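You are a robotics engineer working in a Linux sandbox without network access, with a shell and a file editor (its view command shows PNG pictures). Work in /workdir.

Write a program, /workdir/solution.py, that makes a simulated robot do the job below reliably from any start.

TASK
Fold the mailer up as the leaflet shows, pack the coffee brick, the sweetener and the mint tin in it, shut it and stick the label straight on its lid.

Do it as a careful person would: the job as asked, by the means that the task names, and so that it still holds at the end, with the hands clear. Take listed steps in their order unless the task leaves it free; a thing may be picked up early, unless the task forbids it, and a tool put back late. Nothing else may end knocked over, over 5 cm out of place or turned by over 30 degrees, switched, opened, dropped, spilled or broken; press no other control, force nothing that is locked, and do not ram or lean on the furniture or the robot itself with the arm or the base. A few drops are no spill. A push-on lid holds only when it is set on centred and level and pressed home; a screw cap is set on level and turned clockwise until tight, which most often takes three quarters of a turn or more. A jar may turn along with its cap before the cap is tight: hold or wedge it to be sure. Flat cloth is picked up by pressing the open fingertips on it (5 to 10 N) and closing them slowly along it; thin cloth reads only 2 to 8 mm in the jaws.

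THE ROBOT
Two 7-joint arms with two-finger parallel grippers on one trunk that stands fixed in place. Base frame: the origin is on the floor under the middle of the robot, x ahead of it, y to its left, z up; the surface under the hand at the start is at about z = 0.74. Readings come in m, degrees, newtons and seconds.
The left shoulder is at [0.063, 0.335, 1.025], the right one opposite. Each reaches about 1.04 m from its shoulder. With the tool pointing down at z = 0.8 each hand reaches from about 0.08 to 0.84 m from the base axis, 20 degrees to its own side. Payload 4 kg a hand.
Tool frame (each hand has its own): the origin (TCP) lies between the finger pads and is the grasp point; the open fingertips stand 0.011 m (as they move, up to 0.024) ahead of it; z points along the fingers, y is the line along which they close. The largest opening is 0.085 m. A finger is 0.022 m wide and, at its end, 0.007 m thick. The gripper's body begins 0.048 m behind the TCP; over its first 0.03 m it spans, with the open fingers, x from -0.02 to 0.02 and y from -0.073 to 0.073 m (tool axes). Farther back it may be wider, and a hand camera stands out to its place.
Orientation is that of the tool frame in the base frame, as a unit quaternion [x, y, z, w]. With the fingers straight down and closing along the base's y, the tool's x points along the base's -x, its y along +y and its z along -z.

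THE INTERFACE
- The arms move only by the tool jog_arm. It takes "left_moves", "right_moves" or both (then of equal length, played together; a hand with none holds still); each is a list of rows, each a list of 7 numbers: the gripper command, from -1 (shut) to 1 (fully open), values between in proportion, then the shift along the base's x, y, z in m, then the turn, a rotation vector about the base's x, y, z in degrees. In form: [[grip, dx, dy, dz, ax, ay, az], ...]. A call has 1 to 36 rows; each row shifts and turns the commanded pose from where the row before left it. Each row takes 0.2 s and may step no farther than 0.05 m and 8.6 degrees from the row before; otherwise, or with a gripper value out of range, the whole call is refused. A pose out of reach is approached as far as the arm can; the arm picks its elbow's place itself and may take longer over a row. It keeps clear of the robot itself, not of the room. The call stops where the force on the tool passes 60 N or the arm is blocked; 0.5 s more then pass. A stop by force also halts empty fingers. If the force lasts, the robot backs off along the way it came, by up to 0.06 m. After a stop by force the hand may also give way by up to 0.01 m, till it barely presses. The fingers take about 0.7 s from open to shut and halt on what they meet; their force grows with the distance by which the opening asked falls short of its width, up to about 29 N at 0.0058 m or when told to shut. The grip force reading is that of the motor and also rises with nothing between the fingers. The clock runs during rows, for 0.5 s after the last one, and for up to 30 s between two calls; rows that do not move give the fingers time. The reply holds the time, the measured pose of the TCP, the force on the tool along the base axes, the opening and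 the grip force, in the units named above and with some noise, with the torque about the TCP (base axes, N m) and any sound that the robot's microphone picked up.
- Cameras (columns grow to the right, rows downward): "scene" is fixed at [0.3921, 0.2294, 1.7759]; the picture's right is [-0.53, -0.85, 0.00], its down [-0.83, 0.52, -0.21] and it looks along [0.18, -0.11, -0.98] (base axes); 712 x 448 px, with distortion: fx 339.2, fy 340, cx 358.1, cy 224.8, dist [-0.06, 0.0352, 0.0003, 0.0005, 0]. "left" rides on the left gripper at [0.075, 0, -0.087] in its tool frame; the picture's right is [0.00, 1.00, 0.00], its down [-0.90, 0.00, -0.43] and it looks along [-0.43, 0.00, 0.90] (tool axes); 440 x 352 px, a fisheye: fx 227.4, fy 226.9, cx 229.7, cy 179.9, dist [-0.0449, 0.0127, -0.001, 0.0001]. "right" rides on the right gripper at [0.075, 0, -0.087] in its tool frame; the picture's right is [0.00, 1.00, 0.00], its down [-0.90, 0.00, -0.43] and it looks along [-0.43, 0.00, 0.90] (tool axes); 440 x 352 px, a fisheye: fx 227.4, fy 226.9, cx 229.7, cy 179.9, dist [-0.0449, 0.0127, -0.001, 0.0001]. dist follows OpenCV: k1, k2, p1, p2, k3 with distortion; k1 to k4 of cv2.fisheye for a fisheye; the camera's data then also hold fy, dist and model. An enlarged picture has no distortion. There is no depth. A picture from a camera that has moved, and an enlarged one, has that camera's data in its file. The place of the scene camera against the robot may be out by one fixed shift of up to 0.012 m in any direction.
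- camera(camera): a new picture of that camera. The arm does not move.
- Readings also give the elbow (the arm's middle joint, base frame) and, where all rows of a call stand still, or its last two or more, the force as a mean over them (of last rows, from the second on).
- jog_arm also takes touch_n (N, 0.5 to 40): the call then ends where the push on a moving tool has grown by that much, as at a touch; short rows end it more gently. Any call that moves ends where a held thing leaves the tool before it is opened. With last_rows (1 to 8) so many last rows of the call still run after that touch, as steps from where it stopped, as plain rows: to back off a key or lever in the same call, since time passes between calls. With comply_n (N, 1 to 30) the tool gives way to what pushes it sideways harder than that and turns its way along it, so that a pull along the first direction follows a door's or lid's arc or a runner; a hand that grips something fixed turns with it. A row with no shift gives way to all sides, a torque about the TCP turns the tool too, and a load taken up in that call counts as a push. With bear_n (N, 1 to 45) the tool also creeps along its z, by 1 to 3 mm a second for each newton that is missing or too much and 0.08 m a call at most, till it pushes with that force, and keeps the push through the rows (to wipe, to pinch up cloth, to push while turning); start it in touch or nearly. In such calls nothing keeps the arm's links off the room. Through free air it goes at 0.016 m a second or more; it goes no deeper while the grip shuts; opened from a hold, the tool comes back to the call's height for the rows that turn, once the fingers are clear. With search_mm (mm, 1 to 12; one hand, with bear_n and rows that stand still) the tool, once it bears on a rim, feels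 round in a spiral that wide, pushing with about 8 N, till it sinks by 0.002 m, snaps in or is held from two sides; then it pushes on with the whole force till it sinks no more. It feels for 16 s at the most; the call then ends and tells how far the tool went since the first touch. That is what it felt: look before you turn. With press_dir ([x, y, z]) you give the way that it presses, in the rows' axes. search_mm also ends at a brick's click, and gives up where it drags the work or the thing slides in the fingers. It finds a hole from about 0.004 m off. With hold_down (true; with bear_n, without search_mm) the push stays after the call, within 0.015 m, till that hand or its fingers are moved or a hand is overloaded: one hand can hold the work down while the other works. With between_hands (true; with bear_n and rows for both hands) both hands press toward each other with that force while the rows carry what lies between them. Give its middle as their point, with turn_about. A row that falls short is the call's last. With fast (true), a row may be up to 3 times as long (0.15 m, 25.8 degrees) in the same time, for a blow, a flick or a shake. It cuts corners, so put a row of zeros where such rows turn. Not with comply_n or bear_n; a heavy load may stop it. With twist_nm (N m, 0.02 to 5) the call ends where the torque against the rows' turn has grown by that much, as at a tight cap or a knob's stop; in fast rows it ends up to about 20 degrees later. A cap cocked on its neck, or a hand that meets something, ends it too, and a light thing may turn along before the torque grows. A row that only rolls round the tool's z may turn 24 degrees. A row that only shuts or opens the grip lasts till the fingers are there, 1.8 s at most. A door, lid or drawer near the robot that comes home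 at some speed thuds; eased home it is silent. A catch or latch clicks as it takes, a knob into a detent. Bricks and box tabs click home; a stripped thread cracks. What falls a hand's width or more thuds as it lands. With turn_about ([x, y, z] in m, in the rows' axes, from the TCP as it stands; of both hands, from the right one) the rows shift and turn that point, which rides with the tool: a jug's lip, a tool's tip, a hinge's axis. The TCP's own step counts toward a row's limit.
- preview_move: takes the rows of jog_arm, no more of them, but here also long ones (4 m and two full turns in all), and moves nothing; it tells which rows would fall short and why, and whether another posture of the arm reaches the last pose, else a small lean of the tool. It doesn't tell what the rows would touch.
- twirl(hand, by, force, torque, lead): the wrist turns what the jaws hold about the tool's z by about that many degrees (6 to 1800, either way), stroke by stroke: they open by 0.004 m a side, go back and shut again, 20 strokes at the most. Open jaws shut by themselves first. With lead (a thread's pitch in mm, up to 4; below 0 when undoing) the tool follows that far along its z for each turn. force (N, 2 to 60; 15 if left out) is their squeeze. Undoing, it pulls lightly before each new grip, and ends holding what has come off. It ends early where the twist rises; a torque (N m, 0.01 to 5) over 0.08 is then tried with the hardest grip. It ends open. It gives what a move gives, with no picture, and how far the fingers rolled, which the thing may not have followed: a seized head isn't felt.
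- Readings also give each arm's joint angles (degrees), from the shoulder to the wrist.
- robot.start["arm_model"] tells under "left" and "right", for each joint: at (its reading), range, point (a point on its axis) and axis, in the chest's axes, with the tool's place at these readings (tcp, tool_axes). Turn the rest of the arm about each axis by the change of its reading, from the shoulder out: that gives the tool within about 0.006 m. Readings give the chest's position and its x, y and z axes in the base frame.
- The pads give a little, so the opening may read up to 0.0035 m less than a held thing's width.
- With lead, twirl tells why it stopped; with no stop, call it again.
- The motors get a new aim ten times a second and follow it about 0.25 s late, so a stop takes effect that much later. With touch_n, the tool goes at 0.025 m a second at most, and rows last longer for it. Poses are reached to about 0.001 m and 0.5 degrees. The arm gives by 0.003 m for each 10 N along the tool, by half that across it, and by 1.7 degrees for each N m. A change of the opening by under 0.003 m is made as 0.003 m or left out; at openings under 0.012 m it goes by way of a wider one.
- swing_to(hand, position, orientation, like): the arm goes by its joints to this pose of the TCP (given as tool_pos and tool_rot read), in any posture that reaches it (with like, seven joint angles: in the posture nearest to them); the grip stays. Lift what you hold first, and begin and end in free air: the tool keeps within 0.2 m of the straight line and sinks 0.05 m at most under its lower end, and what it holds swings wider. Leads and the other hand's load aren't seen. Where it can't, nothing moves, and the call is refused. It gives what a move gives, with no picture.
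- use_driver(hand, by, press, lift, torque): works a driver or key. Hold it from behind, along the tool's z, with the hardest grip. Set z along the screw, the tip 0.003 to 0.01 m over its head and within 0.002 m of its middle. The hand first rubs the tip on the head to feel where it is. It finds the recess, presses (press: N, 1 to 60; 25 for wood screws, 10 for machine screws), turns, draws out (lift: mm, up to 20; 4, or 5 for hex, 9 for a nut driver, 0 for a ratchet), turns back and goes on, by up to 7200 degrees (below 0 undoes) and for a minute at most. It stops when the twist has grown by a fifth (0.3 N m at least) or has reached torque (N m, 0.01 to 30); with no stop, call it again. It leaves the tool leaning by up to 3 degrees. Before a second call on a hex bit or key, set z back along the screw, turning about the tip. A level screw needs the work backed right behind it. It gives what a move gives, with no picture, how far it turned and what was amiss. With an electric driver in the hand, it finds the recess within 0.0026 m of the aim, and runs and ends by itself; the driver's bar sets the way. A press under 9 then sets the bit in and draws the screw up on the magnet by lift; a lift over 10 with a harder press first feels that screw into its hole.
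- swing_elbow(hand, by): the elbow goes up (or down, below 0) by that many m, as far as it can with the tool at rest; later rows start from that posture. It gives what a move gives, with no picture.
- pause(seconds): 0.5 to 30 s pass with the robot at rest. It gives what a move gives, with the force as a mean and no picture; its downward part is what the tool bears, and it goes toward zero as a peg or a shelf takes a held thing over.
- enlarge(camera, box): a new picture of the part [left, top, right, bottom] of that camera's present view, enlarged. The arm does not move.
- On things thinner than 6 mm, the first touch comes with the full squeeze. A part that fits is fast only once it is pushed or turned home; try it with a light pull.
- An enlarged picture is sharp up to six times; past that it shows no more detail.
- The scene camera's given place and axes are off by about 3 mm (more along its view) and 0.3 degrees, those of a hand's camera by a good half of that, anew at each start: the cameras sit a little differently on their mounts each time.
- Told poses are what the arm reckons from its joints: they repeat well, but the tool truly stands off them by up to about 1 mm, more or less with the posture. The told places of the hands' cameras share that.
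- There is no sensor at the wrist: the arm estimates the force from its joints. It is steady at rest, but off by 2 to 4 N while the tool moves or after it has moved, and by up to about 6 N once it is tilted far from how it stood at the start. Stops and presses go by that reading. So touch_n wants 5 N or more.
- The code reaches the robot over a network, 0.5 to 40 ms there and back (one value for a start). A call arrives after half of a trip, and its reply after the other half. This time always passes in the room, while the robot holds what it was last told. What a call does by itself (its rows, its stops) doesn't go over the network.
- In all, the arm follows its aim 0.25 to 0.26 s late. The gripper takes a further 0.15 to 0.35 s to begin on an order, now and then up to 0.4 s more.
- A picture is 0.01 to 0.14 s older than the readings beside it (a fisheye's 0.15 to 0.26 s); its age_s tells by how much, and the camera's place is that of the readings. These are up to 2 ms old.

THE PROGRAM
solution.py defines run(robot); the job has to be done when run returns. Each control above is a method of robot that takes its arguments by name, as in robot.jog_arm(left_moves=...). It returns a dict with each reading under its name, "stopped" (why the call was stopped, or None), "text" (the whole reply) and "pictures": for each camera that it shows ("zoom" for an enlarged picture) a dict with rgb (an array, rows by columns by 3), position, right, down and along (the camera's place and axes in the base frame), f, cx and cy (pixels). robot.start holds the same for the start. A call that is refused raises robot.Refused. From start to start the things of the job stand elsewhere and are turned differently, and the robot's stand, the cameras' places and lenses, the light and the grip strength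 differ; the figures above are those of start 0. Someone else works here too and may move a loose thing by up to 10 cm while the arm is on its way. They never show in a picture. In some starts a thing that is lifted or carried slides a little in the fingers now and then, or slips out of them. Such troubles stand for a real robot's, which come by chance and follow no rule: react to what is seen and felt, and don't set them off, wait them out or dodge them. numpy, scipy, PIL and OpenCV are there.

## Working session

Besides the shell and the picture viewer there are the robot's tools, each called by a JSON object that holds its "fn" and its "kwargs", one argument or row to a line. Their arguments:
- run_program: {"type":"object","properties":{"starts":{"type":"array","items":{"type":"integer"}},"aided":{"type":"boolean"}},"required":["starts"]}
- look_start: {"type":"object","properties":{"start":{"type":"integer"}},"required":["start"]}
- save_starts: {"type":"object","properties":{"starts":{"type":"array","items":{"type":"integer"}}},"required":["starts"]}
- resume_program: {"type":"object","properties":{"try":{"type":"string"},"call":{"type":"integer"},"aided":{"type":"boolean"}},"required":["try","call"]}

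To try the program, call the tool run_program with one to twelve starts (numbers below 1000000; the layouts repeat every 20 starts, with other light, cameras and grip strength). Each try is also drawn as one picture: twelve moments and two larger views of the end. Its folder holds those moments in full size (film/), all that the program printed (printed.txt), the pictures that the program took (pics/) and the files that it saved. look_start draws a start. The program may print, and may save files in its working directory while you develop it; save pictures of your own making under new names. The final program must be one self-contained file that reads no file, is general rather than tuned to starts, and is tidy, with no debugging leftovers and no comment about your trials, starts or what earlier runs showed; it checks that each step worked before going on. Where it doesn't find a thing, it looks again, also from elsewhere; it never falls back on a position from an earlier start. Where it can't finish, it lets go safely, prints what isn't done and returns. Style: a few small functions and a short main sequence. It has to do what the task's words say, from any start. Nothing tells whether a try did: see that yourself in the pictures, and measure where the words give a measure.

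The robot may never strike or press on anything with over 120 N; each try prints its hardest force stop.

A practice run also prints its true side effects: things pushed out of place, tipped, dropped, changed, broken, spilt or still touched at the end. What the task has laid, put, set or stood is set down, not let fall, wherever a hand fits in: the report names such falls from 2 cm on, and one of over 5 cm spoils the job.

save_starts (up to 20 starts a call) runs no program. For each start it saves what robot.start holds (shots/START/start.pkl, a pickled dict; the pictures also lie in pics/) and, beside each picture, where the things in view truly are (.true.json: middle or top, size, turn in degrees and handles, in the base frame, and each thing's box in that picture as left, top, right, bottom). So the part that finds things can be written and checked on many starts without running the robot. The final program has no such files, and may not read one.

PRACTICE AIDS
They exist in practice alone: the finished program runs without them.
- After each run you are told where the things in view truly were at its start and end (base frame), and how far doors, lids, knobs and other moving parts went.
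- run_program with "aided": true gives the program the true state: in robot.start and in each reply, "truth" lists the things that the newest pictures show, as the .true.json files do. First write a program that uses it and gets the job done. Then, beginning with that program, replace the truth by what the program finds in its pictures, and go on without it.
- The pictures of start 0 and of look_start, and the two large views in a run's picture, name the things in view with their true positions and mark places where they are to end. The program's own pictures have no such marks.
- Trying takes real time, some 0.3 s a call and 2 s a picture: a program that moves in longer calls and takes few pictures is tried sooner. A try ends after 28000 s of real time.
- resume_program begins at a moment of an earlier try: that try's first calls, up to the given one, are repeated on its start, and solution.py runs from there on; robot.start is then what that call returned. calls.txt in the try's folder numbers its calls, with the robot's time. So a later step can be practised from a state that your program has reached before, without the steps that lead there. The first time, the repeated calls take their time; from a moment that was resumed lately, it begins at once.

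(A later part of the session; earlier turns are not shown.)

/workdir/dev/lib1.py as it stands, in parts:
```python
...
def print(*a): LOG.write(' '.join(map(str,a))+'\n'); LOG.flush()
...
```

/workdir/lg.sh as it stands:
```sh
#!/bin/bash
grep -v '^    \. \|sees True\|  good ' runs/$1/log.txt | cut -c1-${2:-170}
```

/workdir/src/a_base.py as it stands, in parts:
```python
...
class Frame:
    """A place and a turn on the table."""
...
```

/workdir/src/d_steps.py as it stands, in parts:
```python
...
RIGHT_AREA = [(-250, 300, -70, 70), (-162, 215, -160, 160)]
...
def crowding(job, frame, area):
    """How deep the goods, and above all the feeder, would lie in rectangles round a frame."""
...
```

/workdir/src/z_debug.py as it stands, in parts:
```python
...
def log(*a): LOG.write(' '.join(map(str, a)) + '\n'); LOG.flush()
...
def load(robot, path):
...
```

```bash
cd /workdir; ./lg.sh 084_start37 | tail -42
```

```text
== 6 crease_back_wall  #70 t=125
  look11 #75 t=141 405,28,-91 err 0.3,1.8,0.1 q=0.70 bw=88 lbe=-20 lfe=-26 rbe=-20
== 7 place_for_side right #75 t=141
  look12 #79 t=145 406,28,-91 err 0.6,2.0,0.1 q=0.87 bw=88 fw=84 lbe=-20 lfe=-26 tf=22
== 8 fold_ears right #81 t=153
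   MOVED coffee brick 427,331,751 -> 446,419,751 109.0 0
  look13 #85 t=156 536,138,-90 err 1.3,-1.5,-0.1 q=0.64 bw=84 fw=87 lbe=-20 lfe=-26 tf=22
  look14 #94 t=184 536,136,-90 err 0.8,-3.0,-0.5 q=0.50 bw=80 fw=79 lbe=-20 lfe=-26 rbe=85 rfe=86
== 9 square_walls right #94 t=184
   TEXT #95 right hand SHORT: row 35 (row 35: joint 4 at its end; short by 0.012 m and 0.0 degrees)
   TEXT #96 right hand SHORT: row 16 (row 16: joint 4 at its end; short by 0.01 m and 0.0 degrees)
== 10 crease_inner_wall right #96 t=197
   TEXT #98 right hand SHORT: row 12 (row 12: joint 4 at its end; short by 0.002 m and 0.0 degrees)
   TEXT #99 right hand SHORT: row 1 (row 1: joint 4 at its end; short by 0.008 m and 0.0 degrees)
   swing #102 t=216 -31,8,-26,102,4,72,-85
  look15 #106 t=218 537,131,-90 err 0.7,-7.6,-0.0 q=0.60 bw=89 fw=88 lbe=-20 lfe=-26 rbe=85 rfe=86
  sees False 1.0 1.0 0.9 0.4 | 0.4 0.5 0.6 0.5 | 1.2 1.2 1.2 1.2 |
  FAILED
== 10 crease_inner_wall right #106 t=218
  look16 #112 t=232 537,132,-90 err 0.6,-8.4,-0.0 q=0.53 bw=89 fw=88 lbe=-20 lfe=-26 rbe=85 rfe=86 riw=70
== 11 raise_outer_wall right #112 t=232
  look17 #118 t=244 537,131,-90 err 0.5,-8.6,-0.0 q=0.60 bw=87 fw=87 lbe=-20 lfe=-26 rfe=86 riw=70 rwt=3
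== 12 roll_inner_wall right #118 t=244
   STOP #120 stopped in row 15 (right hand): the held thing left the tool; the commanded pose is now the measured one
   TEXT #123 heard: click, click
== 13 place_for_side left #124 t=268
  look18 #128 t=273 535,128,-92 err 1.1,1.2,0.2 q=0.89 bw=88 fw=88 rbe=90 rfe=90 riw=88 row=90 rwt=92 tf=23
== 14 fold_ears left #130 t=282
  look19 #134 t=285 532,-104,-90 err -0.3,1.2,-0.5 q=0.95 bw=88 fw=90 rbe=90 rfe=90 riw=88 row=90 rwt=92 tf=23
  look20 #143 t=312 532,-104,-90 err -4.3,22.2,0.5 q=0.32 bw=89 fw=90 lfe=70 rbe=90 rfe=90 riw=90 row=90 rwt=90
== 15 square_walls left #143 t=312
== 16 crease_inner_wall left #145 t=327
  look21 #151 t=341 532,-104,-90 err 9.7,25.2,-4.5 q=0.00 bw=90 fw=90 lbe=73 lfe=70 rbe=90 rfe=90 riw=90 row=90 rwt=90
== 17 raise_outer_wall left #151 t=341
  look22 #157 t=353 532,-104,-90 err 9.7,25.2,-3.5 q=0.00 bw=90 fw=90 lbe=71 lfe=65 rbe=90 rfe=90 riw=90 row=90 rwt=90
== 18 roll_inner_wall left #157 t=353
  FAILED
== 18 roll_inner_wall left #166 t=390
  FAILED
== 18 roll_inner_wall left #175 t=436
  FAILED
UNFINISHED its check failed
```

```bash
cd /workdir; sed -n '/== 13 place_for_side left/,/== 17/p' runs/084_start37/log.txt | cut -c1-230; sed -n '/== 8 fold_ears/,/== 11/p' runs/084_start37/log.txt | cut -c1-230; ls runs/084_start37/film | head -20
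```

```text
== 13 place_for_side left #124 t=268
    . #125 t=273 l 246,-129,288 e-2,7,18 F-0,0,0 o0.0 j24,6,37,100,-4,74,-76 | r 52,-74,126 e7,-6,-14 F2,0,-1 o59.9 j56,45,21,71,-16,68,-124
  look18 #128 t=273 535,128,-92 err 1.1,1.2,0.2 q=0.89 bw=88 fw=88 rbe=90 rfe=90 riw=88 row=90 rwt=92 tf=23
    . #129 t=276 r 45,-67,36 e-0,0,1 F0,0,-0 o2.7 j56,52,20,74,-18,57,-123
    . #130 t=282 r 45,-67,131 e-0,-1,1 F2,-1,-2 o59.9 j38,28,20,100,-12,53,-102
== 14 fold_ears left #130 t=282
    . #131 t=285 l 230,-30,131 e0,0,1 F0,1,-0 o0.0 j42,34,27,92,-17,58,-100 | r 54,-5,115 e-1,-0,1 F2,-0,-1 o0.0 j2,36,4,99,-42,54,-60
  look19 #134 t=285 532,-104,-90 err -0.3,1.2,-0.5 q=0.95 bw=88 fw=90 rbe=90 rfe=90 riw=88 row=90 rwt=92 tf=23
    . #135 t=287 r 27,-4,22 e2,1,8 F3,-1,18 o0.0 j5,45,1,102,-48,40,-55
    . #136 t=288 r 31,-2,14 e5,5,21 F4,-7,40 o0.0 j9,45,3,103,-47,37,-57
    . #137 t=289 r 32,-3,12 e5,8,25 F3,-5,44 o0.0 j10,45,4,104,-48,36,-56
    . #140 t=312 l 200,0,131 e0,0,1 F-0,1,1 o0.0 j45,40,33,84,-22,63,-99
  look20 #143 t=312 532,-104,-90 err -4.3,22.2,0.5 q=0.32 bw=89 fw=90 lfe=70 rbe=90 rfe=90 riw=90 row=90 rwt=90
  sees True 0.0 0.1 0.0 | 0.0 -0.0 -0.0 | 0.0 -0.0 0.1 |
  sees True 0.1 0.1 0.5 | 0.0 0.0 0.0 | -0.1 -0.1 -0.1 |
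== 15 square_walls left #143 t=312
    . #145 t=327 l 240,-0,200 e0,-0,0 F1,-1,0 o0.0 j30,29,28,89,-33,66,-82
== 16 crease_inner_wall left #145 t=327
    . #146 t=330 l 255,-7,1 e2,1,2 F2,-0,5 o0.0 j38,48,27,96,-29,43,-87
    . #147 t=335 l 158,-8,47 e-78,0,-0 F1,-0,0 o0.0 j48,48,30,86,-27,54,-101
    . #148 t=341 l 235,-20,111 e0,-0,1 F1,-0,0 o0.0 j44,37,32,93,-22,57,-95
  look21 #151 t=341 532,-104,-90 err 9.7,25.2,-4.5 q=0.00 bw=90 fw=90 lbe=73 lfe=70 rbe=90 rfe=90 riw=90 row=90 rwt=90
  sees True 0.1 0.1 0.6 0.5 | 0.1 0.1 0.1 0.1 | -0.1 0.3 -0.0 -0.1 |
== 17 raise_outer_wall left #151 t=341
== 8 fold_ears right #81 t=153
    . #82 t=156 l 54,-4,115 e-1,1,1 F0,-0,0 o0.0 j12,38,26,100,-53,64,-49 | r 230,-29,130 e0,1,0 F0,-1,-1 o0.0 j48,37,32,88,-22,61,-100
   MOVED coffee brick 427,331,751 -> 446,419,751 109.0 0
  look13 #85 t=156 536,138,-90 err 1.3,-1.5,-0.1 q=0.64 bw=84 fw=87 lbe=-20 lfe=-26 tf=22
    . #86 t=158 l 25,-4,14 e-0,1,-0 F-0,0,0 o0.0 j12,48,19,102,-62,53,-40
    . #87 t=160 l 25,-5,8 e-1,2,15 F2,-7,28 o0.0 j11,49,19,102,-63,53,-38
    . #88 t=160 l 25,-5,8 e-3,7,18 F-1,-1,29 o0.0 j11,49,18,103,-64,52,-37
    . #91 t=184 r 199,1,130 e-1,1,0 F2,-0,-1 o0.0 j50,43,39,79,-28,67,-98
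  look14 #94 t=184 536,136,-90 err 0.8,-3.0,-0.5 q=0.50 bw=80 fw=79 lbe=-20 lfe=-26 rbe=85 rfe=86
  sees True 0.1 0.1 0.0 | -0.0 0.1 -0.0 | 0.4 0.4 0.3 |
  sees True 0.0 0.0 0.0 | -0.0 0.1 0.1 | 0.0 0.0 0.0 |
== 9 square_walls right #94 t=184
   TEXT #95 right hand SHORT: row 35 (row 35: joint 4 at its end; short by 0.012 m and 0.0 degrees)
   TEXT #96 right hand SHORT: row 16 (row 16: joint 4 at its end; short by 0.01 m and 0.0 degrees)
    . #96 t=197 r 77,140,255 e-163,140,55 F-0,-1,-0 o0.0 j26,65,30,3,-44,104,-120
== 10 crease_inner_wall right #96 t=197
    . #97 t=200 r 90,132,54 e-163,140,55 F1,-1,-0 o0.0 j38,72,34,27,-32,85,-114
   TEXT #98 right hand SHORT: row 12 (row 12: joint 4 at its end; short by 0.002 m and 0.0 degrees)
    . #98 t=204 r 57,131,74 e-180,139,27 F0,0,-0 o0.0 j35,79,33,2,-33,98,-124
   TEXT #99 right hand SHORT: row 1 (row 1: joint 4 at its end; short by 0.008 m and 0.0 degrees)
    . #100 t=207 r 113,131,141 e-122,151,31 F1,-0,-2 o0.0 j36,65,34,25,-31,92,-113
    . #101 t=211 r 517,-131,270 e-1,0,0 F1,-1,-0 o0.0 j33,7,47,103,-6,72,-74
   swing #102 t=216 -31,8,-26,102,4,72,-85
    . #103 t=218 r 235,-20,110 e0,0,-0 F0,-0,0 o0.0 j11,39,-26,89,20,56,-134
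  look15 #106 t=218 537,131,-90 err 0.7,-7.6,-0.0 q=0.60 bw=89 fw=88 lbe=-20 lfe=-26 rbe=85 rfe=86
  sees False 1.0 1.0 0.9 0.4 | 0.4 0.5 0.6 0.5 | 1.2 1.2 1.2 1.2 |
  FAILED
== 10 crease_inner_wall right #106 t=218
    . #107 t=221 r 255,-7,1 e2,1,2 F4,-0,5 o0.0 j10,50,-22,92,25,44,-134
    . #108 t=226 r 233,-8,46 e-3,0,-1 F7,1,1 o0.0 j12,46,-23,88,22,51,-134
    . #109 t=232 r 231,-20,111 e-4,0,1 F1,-1,-2 o0.0 j12,40,-24,87,18,58,-132
  look16 #112 t=232 537,132,-90 err 0.6,-8.4,-0.0 q=0.53 bw=89 fw=88 lbe=-20 lfe=-26 rbe=85 rfe=86 riw=70
  sees True 0.0 0.0 0.0 0.4 | 0.4 0.5 0.5 0.5 | 0.3 0.2 0.1 0.1 |
== 11 raise_outer_wall right #112 t=232
00_0s.png
01_24s.png
02_42s.png
03_71s.png
04_98s.png
05_125s.png
06_149s.png
07_197s.png
08_253s.png
09_321s.png
10_382s.png
11_481s.png
```

```bash
cd /workdir; python3 dev/lk.py runs/084_start37/look16.pkl runs/084_start37/look20.pkl; cat dev/lk.py | head -30
```

```text
# lk.py run/lookNN ... : overlay of edge samples (green found, red not) on the pictures of a look
import sys,pickle
for f in ('a_base','b_vision'): exec(open(f'/workdir/src/{f}.py').read())
from PIL import Image
def load(a):
    L=pickle.load(open(f'/workdir/runs/{a}.pkl','rb')); P=[Picture(d) for d in L['pics']]; P[0].correct(*[Frame(*c) for c in L['corr']]); return L,P
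if __name__=='__main__':
  rows=[]
  for a in sys.argv[1:]:
    L,P=load(a); box=Frame(*L['box']); ims=[]
    for p in P:
        im=np.array(p.data['rgb']).astype(np.uint8).copy(); k=440/im.shape[0]; im=cv2.resize(im,None,fx=k,fy=k)
        pt,n=silhouette(p,box,L['edges']); o=edge_offsets(p,'card',box.to_base(pt),n@box.axes.T,7); u,v=p.pixels(box.to_base(pt))
        for x,y,e in zip(u,v,o):
            if np.isfinite(x): cv2.circle(im,(int((x+.5)*k),int((y+.5)*k)),1,(0,255,0) if np.isfinite(e) else (255,0,0),-1)
        ims.append(im[:440]); 
    r=np.hstack(ims); rows.append(np.pad(r,((0,0),(0,max(0,1700-r.shape[1])),(0,0)))[:,:1700])
  Image.fromarray(np.vstack(rows)).save('/tmp/a.png')Traceback (most recent call last):
  File "/workdir/dev/lk.py", line 10, in <module>
    L,P=load(a); box=Frame(*L['box']); ims=[]
        ~~~~^^^
  File "/workdir/dev/lk.py", line 6, in load
    L=pickle.load(open(f'/workdir/runs/{a}.pkl','rb')); P=[Picture(d) for d in L['pics']]; P[0].correct(*[Frame(*c) for c in L['corr']]); return L,P
                  ~~~~^^^^^^^^^^^^^^^^^^^^^^^^^^^^^^^
FileNotFoundError: [Errno 2] No such file or directory: '/workdir/runs/runs/084_start37/look16.pkl.pkl'
```

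```bash
cd /workdir; python3 dev/lk.py 084_start37/look16 084_start37/look20
```

```text
(no output)
```

View /tmp/a.png

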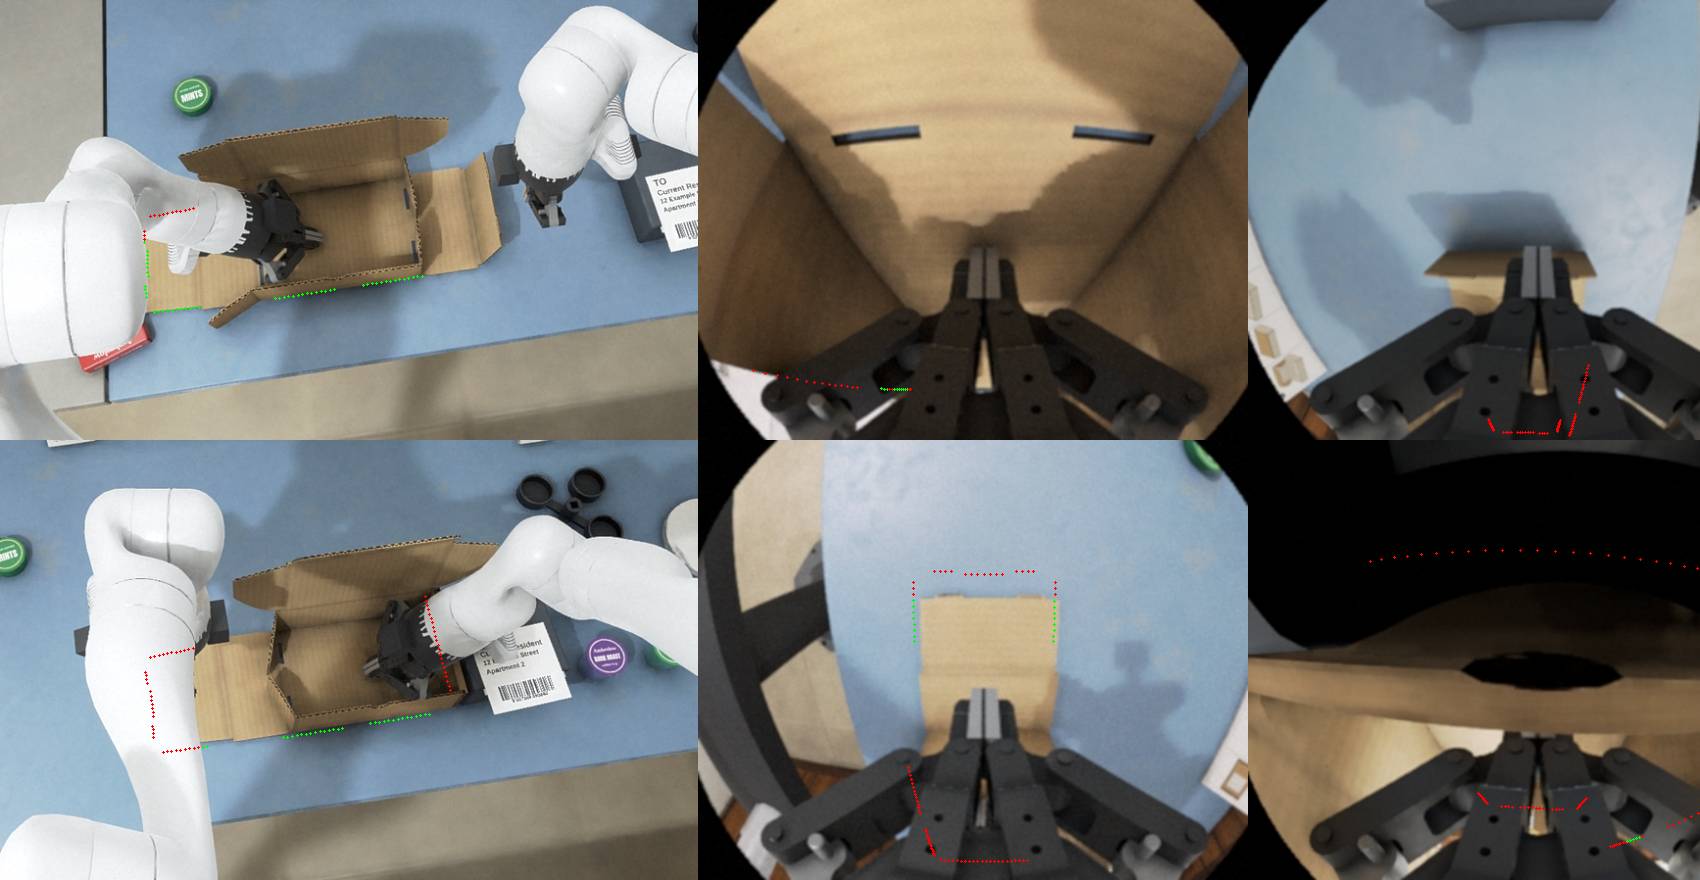

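```bash
cd /workdir; sed -n '/== 26 shut_lid/,$p' runs/084_start29/log.txt | grep -v 'sees True' | cut -c1-200; echo; sed -n '/== 13 place_for_side/,/== 15/p' runs/084_start25/log.txt | cut -c1-220;  grep -B8 -m1 FAILED runs/084_start29/log.txt | cut -c1-200
```

```text
== 26 shut_lid  #242 t=543
   STOP #243 stopped in row 11 (left hand): the held thing left the tool; the commanded pose is now the measured one
   STOP #245 stopped in row 36 (right hand): the arm was blocked; the commanded pose is now the measured one
  BLOCKED stopped in row 36 (right hand): the arm was blocked; the commanded pose is now the measured one l 105,-20,44 e0,0,1 F1,-0,-0 o59.6 j27,46,37,110,-72,62,-34 | r -2,-9,106 e0,0,0 F2,-0,8 o84.0
    . #246 t=566 l 104,-20,291 e-0,0,1 F-0,0,-2 o59.6 j35,23,46,92,-48,82,-68 | r -2,-10,286 e0,-1,-4 F0,0,-1 o84.0 j23,46,-44,47,28,97,-142
    . #247 t=569 l 352,-108,270 e-0,0,0 F-1,1,-1 o59.6 j43,9,60,104,-8,72,-71 | r 408,-128,266 e-0,-2,-4 F-3,2,0 o84.0 j-52,12,-51,101,9,72,-92
== 26 shut_lid  #247 t=569
    . #248 t=571 l 134,-15,140 e-0,0,-1 F1,1,-1 o59.6 j25,35,39,106,-58,68,-48 | r 230,1,269 e-0,1,-1 F1,-0,0 o84.0 j-12,32,-48,77,24,82,-124
   MOVED coffee brick 518,83,754 -> 485,74,754 -180.0 0
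   MOVED sweetener 517,27,753 -> 489,19,753 -180.0 0
  look32 #252 t=571 464,22,-90 err 1.5,0.5,0.2 q=1.36 bw=89 fw=89 lfe=90 liw=92 llw=89 low=90 lwt=88 lid=29 rlw=89 rwt=88 tf=52
  BLOCKED the mailer has been moved l 142,35,140 e-0,0,-1 F1,1,-1 o59.6 j25,35,39,106,-58,68,-48 | r 221,58,269 e-0,1,-1 F1,-0,0 o84.0 j-12,32,-48,77,24,82,-124
    . #253 t=574 l 142,35,291 e0,-0,1 F0,2,-2 o59.6 j29,22,44,92,-47,83,-67 | r 222,58,290 e0,-0,0 F-1,1,-2 o84.0 j-12,31,-48,74,23,85,-123
    . #254 t=576 l 358,-63,270 e0,-0,0 F-1,2,0 o59.6 j39,7,54,104,-6,72,-73 | r 402,-65,270 e-0,-0,-0 F0,0,-0 o84.0 j-51,11,-51,101,9,72,-91
== 26 shut_lid  #254 t=576
    . #255 t=579 l 135,-15,142 e1,-0,1 F-1,1,-1 o59.6 j26,29,37,115,-57,63,-44 | r 230,-0,270 e-0,-0,-0 F0,0,0 o84.0 j-18,24,-52,88,19,78,-125
  look33 #258 t=579 464,22,-89 err 1.6,0.3,0.6 q=1.71 bw=89 fw=89 liw=92 llw=89 low=90 lwt=88 lid=29 riw=91 rlw=89 rwt=88 tf=52
    . #259 t=582 l 104,-16,68 e0,-1,1 F-1,1,-0 o59.6 j26,38,31,119,-70,55,-34
    . #260 t=583 l 105,-15,63 e-0,2,17 F4,-2,32 o62.4 j24,39,30,119,-71,56,-31
    . #261 t=584 l 105,-16,63 e2,3,17 F6,-1,32 o62.7 j24,38,30,120,-72,55,-31
    . #263 t=597 r 0,-36,115 e0,-1,0 F-0,-1,-2 o82.0 j18,49,-42,77,24,72,-149
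   STOP #264 stopped in row 4 (left hand): the held thing left the tool; the commanded pose is now the measured one
    . #265 t=600 l 190,-20,170 e-0,0,0 F-1,2,-1 o59.6 j8,32,36,114,-59,79,-30 | r 230,-20,200 e0,-0,0 F-2,0,-1 o82.0 j-17,25,-48,100,20,64,-127
  look34 #268 t=600 463,21,-90 err 1.2,0.1,0.4 q=1.30 bw=91 fw=89 liw=92 llw=89 low=90 lwt=87 lid=91 rfe=90 riw=92 rlw=89 row=90 rwt=88 tf=89
== 27 take_label  #268 t=600
  label True err 2.0,0.1,0.5 q=1.00
    . #271 t=603 r 229,-19,200 e-0,-0,0 F-2,0,-1 o52.1 j-17,25,-48,100,20,64,-127
   swing #272 t=611 -17,44,11,141,-132,80,-122
  label True err 2.5,1.1,0.1 q=1.40
    . #275 t=614 r 357,147,87 e0,-0,1 F-1,-3,2 o52.1 j-17,59,10,135,-135,86,-116
    . #276 t=617 r 357,148,98 e0,0,1 F0,-3,1 o0.3 j-17,57,10,135,-135,85,-118
    . #277 t=618 r 359,150,181 e-0,-1,1 F-2,-3,1 o0.3 j-17,38,12,135,-127,69,-135
== 28 lay_label  #277 t=618
    . #278 t=620 l 149,30,170 e-1,-0,0 F-1,1,-1 o0.0 j28,30,42,104,-52,70,-53
   swing #279 t=621 5,36,-8,141,-129,62,-125
  look35 #282 t=621 463,21,-89 err 1.3,0.0,0.8 q=1.20 bw=91 fw=89 liw=92 llw=89 low=90 lwt=87 lid=91 rfe=90 riw=92 rlw=89 row=90 rwt=88 tf=89
    . #283 t=624 r 29,-26,88 e1,0,-1 F-0,-2,-1 o0.3 j7,59,-5,144,-134,80,-104
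    . #284 t=627 l 25,29,76 e-0,-0,5 F-0,-2,13 o0.0 j38,41,33,106,-67,55,-53
   TEXT #285 right hand SHORT: row 7 (row 7: joint 4 at its end; short by 0.005 m and 0.0 degrees)
    . #285 t=629 r 29,-36,101 e1,14,-99 F-1,-2,-1 o12.0 j-19,69,-41,145,-150,59,-74
== 29 press_label  #285 t=629
    . #286 t=636 l 25,29,100 e-0,0,0 F-2,0,-0 o0.0 j61,45,49,88,-37,64,-94 | r 402,-54,170 e2,15,-100 F-1,-1,-1 o12.0 j-60,50,-92,110,-129,-78,43
    . #288 t=651 l 360,-59,270 e0,-0,-0 F-1,0,0 o57.7 j50,10,69,104,-10,72,-68
    . #289 t=653 r 400,-68,270 e-0,0,0 F1,1,-2 o12.0 j-65,42,-102,101,-139,-90,49
   swing #290 t=662 -33,8,-28,102,4,72,-86
    . #291 t=663 r 401,-69,270 e1,-0,-0 F-1,1,-0 o12.0 j-33,8,-28,102,4,71,-86
  look36 #294 t=663 463,20,-89 err 1.0,-1.2,0.6 q=1.00 liw=92 llw=89 low=90 lwt=87 rfe=90 riw=92 rlw=89 row=90 rwt=88
UNFINISHED the label does not show straight on the lid

== 13 place_for_side left #114 t=252
    . #115 t=258 l 255,-70,283 e-2,3,13 F-2,-1,-0 o0.0 j-1,6,8,101,-1,74,-80 | r 51,-70,131 e6,-2,-9 F-1,0,1 o60.5 j33,41,-30,81,-159,-63,24
    . #116 t=260 r 505,-68,270 e2,1,-0 F-1,-0,-1 o60.5 j-37,8,-32,101,-176,-72,94
   swing #117 t=274 -32,8,-26,102,4,72,-85
    . #118 t=277 r 45,-67,140 e-0,1,0 F-2,1,1 o60.5 j32,41,-31,79,22,65,-157
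  look17 #121 t=277 469,119,-91 err -0.8,-0.6,-0.2 q=1.68 bw=88 fw=90 rbe=90 rfe=90 riw=86 row=90 rwt=93 tf=24
    . #122 t=281 r 46,-66,35 e1,1,0 F-1,-0,-1 o2.7 j34,49,-27,86,26,51,-160
    . #123 t=286 r 44,-65,131 e-1,1,1 F-2,-1,-0 o60.1 j6,28,-35,107,20,51,-141
== 14 fold_ears left #123 t=286
    . #124 t=288 l 230,-29,129 e0,1,-1 F-0,-2,-0 o0.0 j25,26,-1,104,1,50,-116 | r 54,-3,115 e-1,2,0 F-1,2,0 o0.0 j-32,43,-54,110,6,34,-106
  look18 #127 t=288 471,-81,-90 err -0.0,-1.4,-0.3 q=0.68 bw=88 fw=90 rbe=90 rfe=90 riw=86 row=90 rwt=93 tf=24
    . #128 t=290 r 25,-3,18 e0,2,4 F-0,-1,10 o0.0 j-20,52,-43,113,11,19,-109
    . #129 t=291 r 29,0,8 e3,7,15 F2,-3,28 o0.0 j-15,50,-38,114,11,16,-111
    . #130 t=292 r 29,0,7 e1,9,22 F2,-5,44 o0.0 j-14,50,-37,114,11,16,-111
   STOP #131 stopped in row 13 (right hand): the force on the tool passed its limit at 60 N (the readings are from after th
  look19 #131 t=295 471,-81,-90 err -0.0,-1.4,-0.3 q=0.68 
  BLOCKED stopped in row 13 (right hand): the force on the tool passed its limit at 60 N (the readings are from after the stop); the commanded pose is now the m l 146,-139,22 e-0,0,0 F-1,1,-1 o0.0 j6,40,-21,123,-33,24,-8
    . #132 t=299 l 147,-140,292 e1,-1,2 F-0,-1,-0 o0.0 j10,9,-14,101,-25,72,-107 | r 26,1,290 e-1,1,0 F-2,-0,0 o0.0 j-29,25,-57,93,-3,60,-112
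    . #133 t=301 l 463,-75,272 e2,-2,2 F-1,-2,-1 o0.0 j-8,6,1,102,-0,72,-81 | r 298,-69,269 e-1,0,-1 F-0,1,-1 o0.0 j-53,12,-52,101,8,72,-91
== 14 place_for_side left #133 t=301
== 14 fold_ears left #133 t=301
    . #134 t=304 l 229,-30,129 e-1,0,-1 F0,-1,-2 o0.0 j19,26,-9,104,5,50,-121 | r 54,-4,114 e-1,1,-0 F-0,1,0 o0.0 j-32,43,-53,111,3,34,-102
  look20 #137 t=304 475,-83,-90 err -0.1,-0.8,0.1 q=0.68 bw=88 fw=89 rbe=90 rfe=90 riw=87 row=90 rwt=93 tf=22
    . #138 t=306 r 25,-3,20 e0,2,6 F-1,-1,15 o0.0 j-19,51,-41,113,5,19,-103
    . #139 t=307 r 28,1,11 e2,8,18 F-0,-4,33 o0.0 j-14,49,-36,114,5,16,-105
    . #140 t=308 r 29,2,8 e2,11,23 F-0,-2,41 o0.0 j-13,48,-35,114,4,15,-106
    . #143 t=331 l 199,0,130 e-1,0,-0 F-0,-2,-2 o0.0 j28,30,1,96,-0,53,-117
  look21 #146 t=331 477,-90,-91 err -0.8,-0.5,0.2 q=0.89 bw=88 fw=88 lfe=90 rbe=90 rfe=90 riw=88 row=90 rwt=92
  sees True 0.1 0.1 0.1 | -0.0 0.1 -0.0 | 1.0 0.9 0.9 |
  sees True 0.1 1.5 0.9 | 0.1 0.1 0.0 | 0.9 0.9 0.9 |
== 15 square_walls left #146 t=331
    . #6 t=19 l -181,84,110 e1,1,-0 F1,-1,1 o0.0 j28,63,-7,34,6,84,-46 | r -183,-84,109 e-1,-0,-1 F2,-2,2 o0.0 j-9,16,-27,128,12,38,-12
  look2 #9 t=19 503,-140,14 err -1.3,-0.5,-0.2 q=0.64 
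  calib True -6,3 0.10 1.0008 err 2.5,-0.5,0.2
    . #10 t=21 l -182,85,10 e-0,1,0 F-2,1,1 o0.0 j28,70,-6,37,6,74,-46 | r -183,-83,10 e-1,-0,-0 F1,0,-0 o0.0 j3,32,-13,134,26,16,-25
    . #11 t=22 l -172,73,0 e-1,2,1 F-4,2,2 o0.0 j29,70,-6,38,6,73,-48 | r -175,-74,0 e-4,-3,1 F-7,-6,8 o0.0 j6,34,-11,132,26,16,-26
    . #13 t=33 l -145,39,0 e-3,2,1 F-7,1,1 o0.0 j32,72,-9,35,9,74,-30 | r -231,34,1 e-2,-2,1 F-3,-6,8 o0.0 j36,32,-2,139,8,10,-55
    . #14 t=35 l -181,84,110 e1,1,-0 F-1,-0,-2 o0.0 j31,62,-10,36,9,79,-28 | r -183,-83,109 e-1,-0,-1 F1,-1,-1 o0.0 j30,11,-9,134,3,35,-49
  look3 #17 t=35 457,-116,-8 err 1.7,-2.1,-0.0 q=1.16 
  FAILED
```

```bash
cd /workdir; grep -rh -m2 -A3 'out of reach' runs/*/printed.txt 2>/dev/null | cut -c1-330 | head -12; sed -n '94,99p' runs/084_start37/calls.txt | cut -c1-300; sed -n '/== 26 shut_lid/,/== 27/p' runs/084_start28/log.txt | cut -c1-200
```

```text
94 184.2 s camera
95 192.7 s jog_arm
96 197.3 s jog_arm
97 200.5 s jog_arm
98 204.1 s jog_arm
99 204.8 s jog_arm
== 26 shut_lid  #230 t=520
    . #233 t=540 r -1,-35,116 e-1,0,1 F-0,-1,-0 o81.6 j18,55,-46,65,29,79,-148
   STOP #234 stopped in row 4 (left hand): the held thing left the tool; the commanded pose is now the measured one
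    . #235 t=543 l 190,-20,170 e0,0,0 F-3,-0,-1 o59.5 j5,36,32,104,-59,82,-35 | r 231,-20,200 e1,0,0 F-2,-0,1 o81.6 j-17,34,-54,91,28,70,-133
  look31 #238 t=543 511,32,-90 err 0.1,-1.6,-0.1 q=1.50 fw=89 liw=91 llw=90 low=90 lwt=88 lid=91 rbe=90 rfe=90 riw=90 rlw=89 row=90 rwt=89
== 27 take_label  #238 t=543
```

```bash
cd /workdir; for s in 29 28 25; do echo "### $s"; sed -n '/== 23 fold_flap/,/== 26/p' runs/084_start$s/log.txt | grep -v 'sees True\|MOVED' | cut -c1-190; done; sed -n '238,247p' runs/084_start29/calls.txt
```

```text
### 29
== 23 fold_flap  #211 t=484
    . #212 t=486 l 228,-0,290 e-2,-0,0 F-0,-1,-0 o59.9 j52,34,75,81,-32,90,-69 | r 134,-14,141 e-0,1,0 F-1,-0,-3 o60.5 j-30,47,-61,103,14,40,-117
  look27 #215 t=486 512,30,-90 err 2.1,-0.5,-0.1 q=1.57 bw=90 fw=90 lwt=92 riw=88 row=90 rwt=91 tf=24
    . #216 t=488 r 104,-15,67 e0,-0,-0 F1,1,1 o60.5 j-22,53,-52,105,17,28,-118
    . #217 t=490 r 104,-14,63 e-1,3,17 F5,-4,35 o63.3 j-23,54,-53,106,18,27,-118
    . #218 t=490 r 104,-15,62 e2,5,16 F9,-2,34 o63.3 j-23,54,-53,106,19,26,-118
    . #220 t=500 l 230,1,269 e0,1,-1 F-1,1,1 o59.9 j51,35,74,84,-33,86,-68
  look28 #223 t=500 513,32,-90 err 2.8,0.8,0.3 q=2.39 bw=90 fw=90 lwt=92 riw=89 row=90 rwt=91 tf=67
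== 24 fold_wing left #223 t=500
    . #226 t=518 l 221,-21,190 e1,-1,-0 F-3,2,-2 o0.0 j-14,31,18,114,-64,74,146
  look29 #229 t=518 512,31,-90 err 1.2,-0.6,0.2 q=1.29 bw=88 fw=90 llw=89 lwt=92 riw=89 row=90 rwt=91 tf=67
== 25 fold_wing right #229 t=518
   STOP #230 stopped in row 4 (right hand): the held thing left the tool; the commanded pose is now the measured one
    . #231 t=528 l 134,-15,141 e0,-0,0 F1,0,-0 o59.6 j27,35,43,106,-60,70,-45 | r 240,41,200 e0,1,-0 F-1,-1,-1 o0.0 j-49,92,-112,88,52,76,49
  look30 #234 t=528 514,34,-89 err 3.0,2.5,0.6 q=1.79 bw=89 fw=90 lbe=90 lfe=90 liw=88 llw=89 low=90 lwt=92 rwt=91 tf=67
    . #235 t=530 l 104,-15,66 e0,-0,-1 F-0,0,1 o59.6 j28,44,39,109,-69,64,-37
    . #236 t=531 l 105,-15,61 e0,2,15 F1,-2,28 o61.9 j26,44,38,110,-71,64,-35
    . #237 t=532 l 105,-16,61 e4,3,18 F8,-3,33 o62.7 j26,44,37,110,-71,64,-35
    . #239 t=543 r 220,-19,190 e-0,1,-0 F-0,-1,-1 o0.0 j-60,85,-104,114,60,50,24
  look31 #242 t=543 516,31,-89 err 3.5,2.0,0.4 q=1.86 bw=88 fw=90 liw=88 llw=89 low=90 lwt=92 rlw=90 rwt=90 tf=66
== 26 shut_lid  #242 t=543
### 28
== 23 fold_flap  #199 t=461
    . #200 t=463 l 232,0,291 e2,0,1 F-0,-0,-1 o60.5 j44,27,57,81,-22,84,-78 | r 134,-15,141 e0,0,0 F-2,-2,2 o59.8 j-31,48,-62,103,16,40,-118
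  look26 #203 t=463 512,31,-90 err 2.2,-2.9,-0.3 q=2.57 bw=90 fw=90 liw=90 lwt=89 riw=90 row=90 rwt=90 tf=23
    . #204 t=465 r 104,-16,67 e0,-1,-0 F-1,-0,2 o59.8 j-23,54,-54,105,20,29,-120
    . #205 t=467 r 102,-15,63 e-3,2,17 F2,-4,35 o62.9 j-23,55,-54,106,20,27,-119
    . #206 t=468 r 102,-16,62 e1,4,16 F7,-3,35 o63.2 j-23,54,-54,106,20,26,-120
    . #208 t=477 l 228,0,270 e-2,0,0 F1,-0,-0 o60.5 j44,28,56,83,-24,82,-76
  look27 #211 t=477 513,31,-90 err 3.2,-2.9,-0.1 q=2.32 bw=90 fw=90 lwt=89 riw=90 row=90 rwt=90 tf=67
== 24 fold_wing left #211 t=477
    . #214 t=496 l 220,-20,189 e0,-0,-1 F-5,-0,0 o0.0 j-20,32,10,114,-62,70,145
  look28 #217 t=496 512,33,-90 err 2.3,-2.2,-0.2 q=2.14 bw=88 fw=90 llw=90 lwt=89 riw=90 row=90 rwt=90 tf=67
== 25 fold_wing right #217 t=496
   STOP #218 stopped in row 5 (right hand): the held thing left the tool; the commanded pose is now the measured one
    . #219 t=505 l 135,-16,142 e1,-1,1 F-1,-0,-1 o59.8 j22,34,36,105,-56,68,-47 | r 240,41,200 e-0,1,-0 F-1,-2,-1 o0.0 j-49,92,-113,89,54,76,47
  look29 #222 t=505 512,33,-90 err 2.3,-2.8,-0.2 q=2.54 bw=89 fw=90 lbe=90 lfe=90 liw=91 llw=90 low=90 lwt=89 rwt=90 tf=67
    . #223 t=507 l 105,-16,68 e1,-1,1 F-2,0,-1 o59.8 j22,42,30,108,-65,60,-40
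    . #224 t=508 l 104,-16,65 e-1,1,19 F-1,-0,32 o62.6 j21,42,30,109,-66,60,-38
    . #225 t=509 l 104,-15,65 e3,2,18 F5,-1,31 o62.9 j22,42,30,108,-66,60,-39
    . #227 t=520 r 220,-19,190 e-0,1,0 F-2,-2,-0 o0.0 j-60,87,-106,116,64,52,20
  look30 #230 t=520 513,32,-90 err 2.7,-2.7,-0.1 q=2.57 bw=88 fw=90 liw=91 llw=90 low=90 lwt=88 rlw=89 rwt=89 tf=67
== 26 shut_lid  #230 t=520
### 25
== 23 fold_flap  #213 t=484
    . #214 t=487 l 231,-1,289 e1,-1,-1 F-1,-2,-0 o60.8 j53,37,82,82,-36,92,-64 | r 132,-15,141 e-2,-0,-0 F-1,1,-1 o60.1 j-31,48,-61,103,14,39,-116
  look28 #217 t=487 511,34,-90 err 1.1,0.5,-0.3 q=2.64 bw=89 fw=90 riw=88 row=90 rwt=91 tf=25
    . #218 t=488 r 103,-15,66 e-1,0,-1 F-1,0,1 o60.1 j-22,54,-54,105,19,28,-119
    . #219 t=490 r 101,-14,65 e-4,3,19 F2,-3,39 o64.0 j-23,55,-54,106,18,27,-117
    . #220 t=491 r 101,-15,65 e-0,4,16 F6,-2,33 o63.6 j-23,54,-54,106,18,26,-118
    . #222 t=500 l 230,0,270 e-0,0,-0 F-2,-2,-1 o60.8 j52,37,79,84,-36,88,-64
  look29 #225 t=500 511,34,-90 err 1.2,-0.0,0.0 q=2.07 bw=90 fw=90 lwt=93 riw=88 row=90 rwt=91 tf=67
== 24 fold_wing left #225 t=500
    . #228 t=519 l 220,-20,189 e0,0,-1 F-1,-1,-3 o0.0 j-13,32,19,114,-65,74,147
  look30 #231 t=519 510,33,-90 err 0.2,-1.9,-0.4 q=1.68 bw=88 fw=90 llw=89 lwt=92 riw=88 row=90 rwt=91 tf=67
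== 25 fold_wing right #231 t=519
   STOP #232 stopped in row 5 (right hand): the held thing left the tool; the commanded pose is now the measured one
    . #233 t=528 l 135,-15,141 e1,-0,0 F-1,1,-1 o60.5 j27,36,43,106,-59,71,-45 | r 240,40,200 e0,0,-0 F-2,0,-1 o0.0 j-49,92,-113,89,54,76,47
  look31 #236 t=528 511,36,-90 err 0.8,0.3,0.3 q=2.50 fw=90 lbe=90 lfe=90 liw=87 llw=89 low=90 lwt=92 tf=67
    . #237 t=530 l 104,-16,67 e0,-1,-0 F-0,-2,-0 o60.5 j28,44,39,109,-69,65,-37
    . #238 t=532 l 104,-15,63 e-1,2,17 F0,-3,31 o64.0 j26,44,38,109,-70,65,-35
    . #239 t=533 l 103,-16,63 e3,2,18 F5,-3,32 o64.7 j26,44,38,109,-70,65,-35
    . #241 t=544 r 221,-18,190 e1,2,-0 F-1,1,-0 o0.0 j-61,84,-103,116,60,48,23
  look32 #244 t=544 510,35,-90 err 0.4,-0.3,0.1 q=1.75 bw=88 fw=90 lbe=90 liw=87 llw=89 low=90 lwt=92 rlw=89 tf=67
== 26 shut_lid  #244 t=544
238 540.3 s jog_arm
239 543.4 s jog_arm
240 543.7 s enlarge
241 543.8 s camera
242 543.8 s camera
243 546.5 s jog_arm
244 555.1 s jog_arm
245 563.4 s jog_arm
246 566.5 s jog_arm
247 569.3 s jog_arm
```

```bash
cd /workdir; for r in 084_start28 084_start29 083_start19 083_start4; do echo "### $r"; grep -A6 '== 14 fold_ears' runs/$r/log.txt | tail -5 | cut -c1-120; done; cat > dev/qs.py <<'EOF'
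import sys,re,collections
Q=collections.defaultdict(list)
for r in sys.argv[1:]:
    k=None
    for l in open(r+'/log.txt'):
        if l.startswith('=='): k=' '.join(l.split()[1:3]); n=0
        m=re.match(r'  look\d+ .* err (\S+),(\S+),(\S+) q=(\S+)',l)
        if m: Q[k].append('%.1f(%.0f)'%(float(m[4]),max(abs(float(m[1])),abs(float(m[2])))))
for k in sorted(Q,key=lambda k:int(k.split()[0])): print(k.ljust(22),' '.join(Q[k]))
EOF
python3 dev/qs.py runs/084_*
```

```text
### 084_start28
  look18 #127 t=283 472,-105,-90 err 2.1,-2.3,0.1 q=1.76 bw=88 fw=90 rbe=90 rfe=90 riw=87 row=90 rwt=92 tf=23
    . #128 t=285 r 25,-5,13 e0,0,-1 F-1,-1,2 o0.0 j-25,54,-44,113,8,20,-100
    . #129 t=286 r 25,-5,8 e-1,2,15 F2,-5,36 o0.0 j-25,54,-43,113,8,19,-100
    . #130 t=287 r 25,-5,8 e-2,5,14 F-2,-2,33 o0.0 j-25,54,-43,114,8,18,-100
    . #133 t=311 l 199,-1,130 e-1,-1,-0 F0,-1,-2 o0.0 j17,33,-20,93,13,56,-132
### 084_start29
  look19 #133 t=300 472,-128,-90 err 1.3,1.7,0.4 q=1.11 bw=88 fw=90 rbe=90 rfe=90 riw=87 row=90 rwt=93 tf=24
    . #134 t=302 r 24,-5,14 e-1,-0,-0 F-1,-1,1 o0.0 j-26,53,-41,113,3,22,-94
    . #135 t=303 r 25,-5,8 e-1,2,15 F1,-4,35 o0.0 j-27,53,-41,114,3,20,-93
    . #136 t=304 r 25,-5,8 e-3,4,14 F-0,-1,33 o0.0 j-27,54,-42,114,6,20,-96
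    . #139 t=327 l 200,-0,130 e0,-0,-0 F0,-0,-0 o0.0 j38,32,9,92,-6,56,-117
### 083_start19
  look19 #129 t=276 470,-132,-90 err 1.8,-2.1,0.0 q=0.79 bw=88 fw=90 rbe=90 rfe=90 riw=94 row=90 rwt=86 tf=26
    . #130 t=278 r 24,-5,13 e-1,-0,-1 F2,1,3 o0.0 j-34,60,-54,114,-146,-25,59
    . #131 t=279 r 25,-6,9 e-1,1,16 F6,-3,39 o0.0 j-34,60,-54,114,-145,-23,59
    . #132 t=280 r 25,-6,9 e-4,4,14 F1,3,33 o0.0 j-35,60,-54,115,-145,-23,59
    . #135 t=303 l 200,0,130 e-0,0,0 F-0,2,2 o0.0 j22,34,-17,91,12,57,-133
### 083_start4
  look23 #152 t=331 470,-110,-90 err 0.1,0.3,0.4 q=1.06 bw=88 fw=90 rbe=90 rfe=90 riw=94 row=90 rwt=85 tf=26
    . #153 t=333 r 25,-5,14 e0,-0,-0 F-1,-3,1 o0.0 j-31,60,-55,113,-144,-24,54
    . #154 t=334 r 26,-5,8 e-0,2,15 F2,-5,35 o0.0 j-31,60,-53,114,-145,-23,55
    . #155 t=335 r 26,-5,8 e-2,3,14 F-2,-1,32 o0.0 j-31,60,-53,114,-145,-22,56
    . #158 t=359 l 198,-0,129 e-2,-0,-1 F-1,0,-0 o0.0 j38,32,12,94,-8,55,-114
0 survey               1.1(13) 1.3(6) 1.2(3) 1.3(11)
1 slide_blank          1.0(13) 1.7(1) 1.3(2) 1.9(2) 0.6(1) 1.2(2) 1.6(2) 0.8(1) 1.0(11) 1.4(1)
2 crease_front_wall    1.3(1) 1.1(0) 1.0(2) 0.9(2) 1.2(2) 1.3(2) 0.9(1) 1.1(1)
3 place_for_flap       1.7(1) 1.9(2) 1.5(2)
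4 crease_flap          1.4(0) 1.1(1) 1.3(2) 1.1(2) 1.4(2) 1.0(2) 1.4(2) 0.8(2)
5 raise_lid            1.3(1) 1.3(1) 1.5(2) 1.9(2) 1.1(2) 1.1(2) 1.0(2) 0.7(2)
6 crease_back_wall     1.3(0) 1.2(2) 1.0(2) 0.7(2)
7 place_for_side       1.3(0) 0.7(3) 1.4(1) 0.9(2)
8 fold_ears            0.6(3) 0.5(2) 1.0(2) 1.1(2) 1.1(2) 0.9(2) 0.6(2) 0.5(3)
10 crease_inner_wall   0.3(4) 0.3(3) 0.2(1) 0.6(8) 0.5(8)
11 raise_outer_wall    0.3(4) 0.3(3) 0.2(1) 0.6(9)
13 place_for_side      1.7(1) 1.7(2) 1.6(2) 0.9(1)
14 fold_ears           0.7(1) 0.7(1) 0.7(1) 0.9(1) 1.8(2) 1.5(2) 1.1(2) 1.1(1) 0.9(1) 0.3(22)
16 crease_inner_wall   1.3(2) 1.3(3) 1.1(2) 0.0(25)
17 raise_outer_wall    1.3(2) 1.3(2) 1.3(2) 0.0(25)
19 pack                1.3(1) 1.2(2) 1.2(2)
20 pack                1.4(0) 1.4(2) 1.4(3)
21 pack                1.4(0) 1.4(2) 1.5(2)
22 place_for_lid       2.4(2) 1.6(3) 1.3(0)
23 fold_flap           2.6(1) 2.1(1) 2.6(3) 2.3(3) 1.6(2) 2.4(3)
24 fold_wing           1.7(2) 2.1(2) 1.3(1)
25 fold_wing           2.5(1) 1.8(0) 2.5(3) 2.6(3) 1.8(3) 1.9(4)
26 shut_lid            2.0(0) 1.5(2) 1.4(2) 1.7(2) 1.3(1)
28 lay_label           1.5(1) 1.1(2) 1.2(1)
29 press_label         1.3(0) 1.2(2) 1.0(1)
```

```bash
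cd /workdir; cat dev/dry.py; cat > /tmp/p.py <<'EOF'
import pickle
for f in ('a_base','b_vision','c_arms','d_steps'): exec(open(f'/workdir/src/{f}.py').read())
d=pickle.load(open('runs/084_start37/state07.pkl','rb'))
class J: pass
job=J(); job.label=Frame(*d['label']); job.goods={k:Frame(*v) for k,v in d['goods'].items()}; job.box=Frame(*d['box'])
print(d['label'],d['goods'],d['box'],d['near'],d['far'])
for x in (max(470,d['near']+120),max(470,d['near']+120)+30):
  for y in range(60,141,10): print(x,y,round(crowding(job,Frame(x,y,-90),RIGHT_AREA)),end=' | ')
EOF
python3 /tmp/p.py
```

```text
import sys,pickle,json,glob
for f in ('a_base','b_vision','c_arms','d_steps'): exec(open(f'/workdir/src/{f}.py').read())
time.sleep=lambda t:None
def truth(s):
    T={}
    for f in glob.glob(f'/workdir/shots/{s}/pics/*.true.json'):
        j=json.load(open(f))
        for t in (j if isinstance(j,list) else j['things']): T[t['name']]=t
    return T
TF=lambda t:Frame(t['centre'][0]*1000,t['centre'][1]*1000,t['yaw'])
class Fake:
    class Refused(Exception): pass
    def __init__(s,st): s.start=st; s.r={k:v for k,v in st.items() if k not in('pictures',)}; s.r['text']=''; s.r['left_contact_force']=[0,0,0]; s.stat={}; s.step=''; s.t={}
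    def upd(s,h,p,R):
        s.r[h+'_tool_pos']=p.tolist(); s.r[h+'_tool_rot']=Rotation.from_matrix(R).as_quat().tolist()
        hand=s.job.left if h=='left' else s.job.right; pose=pose_of(1000*p-TABLE+TIP*R[:,2],R)
        j=list(s.r[h+'_joint angles']); new=hand.side*hand.roll(pose); j[6]+=wrap(new-j[6]); s.r[h+'_joint angles']=j
        d=np.linalg.norm(hand.wrist(pose)); a=s.stat.setdefault((s.step,h[0]),[1e9,0,0]); a[0]=min(a[0],d); a[1]=max(a[1],d); a[2]=max(a[2],abs(j[6]))
    def jog_arm(s,**k):
        for h in ('left','right'):
            rows=k.get(h+'_moves')
            if not rows: continue
            n=len(rows); assert n<=36
            for r in rows:
                assert np.linalg.norm(r[1:4])<=0.05 and np.linalg.norm(r[4:])<=8.6,(s.step,r)
                s.upd(h,np.array(s.r[h+'_tool_pos'])+r[1:4],turn(r[4:])@Rotation.from_quat(s.r[h+'_tool_rot']).as_matrix())
            o=(r[0]+1)*42.5; s.r[h+'_opening']=max(o,48 if 'pack' in s.step else 2.8)/1000
        s.t[s.step]=s.t.get(s.step,0)+0.5+0.2*n
        return dict(s.r,stopped=None,text='heard: click, click' if k.get('bear_n')==44 else '')
    def swing_to(s,hand,position,orientation,like):
        s.upd(hand,np.array(position),Rotation.from_quat(orientation).as_matrix()); s.t[s.step]=s.t.get(s.step,0)+10; return dict(s.r,stopped=None)
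def look(job): job.stand(); return True
Job.look=look; Job.sees_past=lambda *a:True; Job.picture=lambda *a:None; Job.close_up=lambda *a:None
calibrate=lambda j:None; fit_edges=lambda p,l,e,f:(f,99)
for s in map(int,sys.argv[1:]) if sys.argv[1:] else range(20):
    st=pickle.load(open(f'/workdir/shots/{s}/start.pkl','rb')); T=truth(s); rb=Fake(st); job=rb.job=Job(rb); job.pictures=[type('P',(),dict(sample=lambda s,l,p:1-p[...,2]/86))()]*3
    near,far=table_depth(job.scene); table_depth_=table_depth
    G=dict(globals()); table_depth=lambda p:(near,far); search_label=lambda *a:TF(T['label']); search_card=lambda *a:TF(T['mailer']); find_good=lambda p,n,a:TF(T[n])
    o='%2d'%s
    for pl,step,*a in plan(job):
        rb.step=step.__name__+''.join('.'+getattr(x,'name',x)[0] for x in a); b=job.box
        attempt(job,pl,step,*a)
        if step.__name__.startswith(('slide','place')):
            area=RIGHT_AREA if rb.step.endswith('.r') else LEFT_AREA if rb.step.endswith('.l') else BLANK_AREA if 'lid' not in rb.step else [(-105,105,-70,70)]
            o+=' %.0f,%.0f(c%.0f)'%(job.box.x,job.box.y,crowding(job,job.box,area))
    print(o,'t=%.0f'%sum(rb.t.values()),*['%s/%s:%.0f-%.0f,%.0f'%(*k,*v) for k,v in rb.stat.items() if (v[0]<262 or v[1]>715 or v[2]>160) and k[0]!='survey'])
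    table_depth=table_depth_
print({k:round(v) for k,v in rb.t.items()})
(np.float64(498.6416011792993), np.float64(-303.5790575154309), np.float64(-85.5194041644088), 1.0) {'coffee brick': (np.float64(432.1779251098633), np.float64(329.01792734785033), 71.1139144897461, 1.0), 'sweetener': (np.float64(545.189208984375), np.float64(416.5560743205066), 35.53767395019531, 1.0), 'mint tin': (np.float64(765.0), np.float64(304.4209424845691), 180.0, 1.0)} (np.float64(405.299912778136), np.float64(27.840399828915032), np.float64(-90.87797217215314), np.float64(0.9999999901030501)) 384.0 936.0
504.0 60 422 | 504.0 70 251 | 504.0 80 58 | 504.0 90 43 | 504.0 100 43 | 504.0 110 43 | 504.0 120 43 | 504.0 130 52 | 504.0 140 62 | 534.0 60 428 | 534.0 70 228 | 534.0 80 28 | 534.0 90 13 | 534.0 100 13 | 534.0 110 13 | 534.0 120 13 | 534.0 130 22 | 534.0 140 36 | 
```

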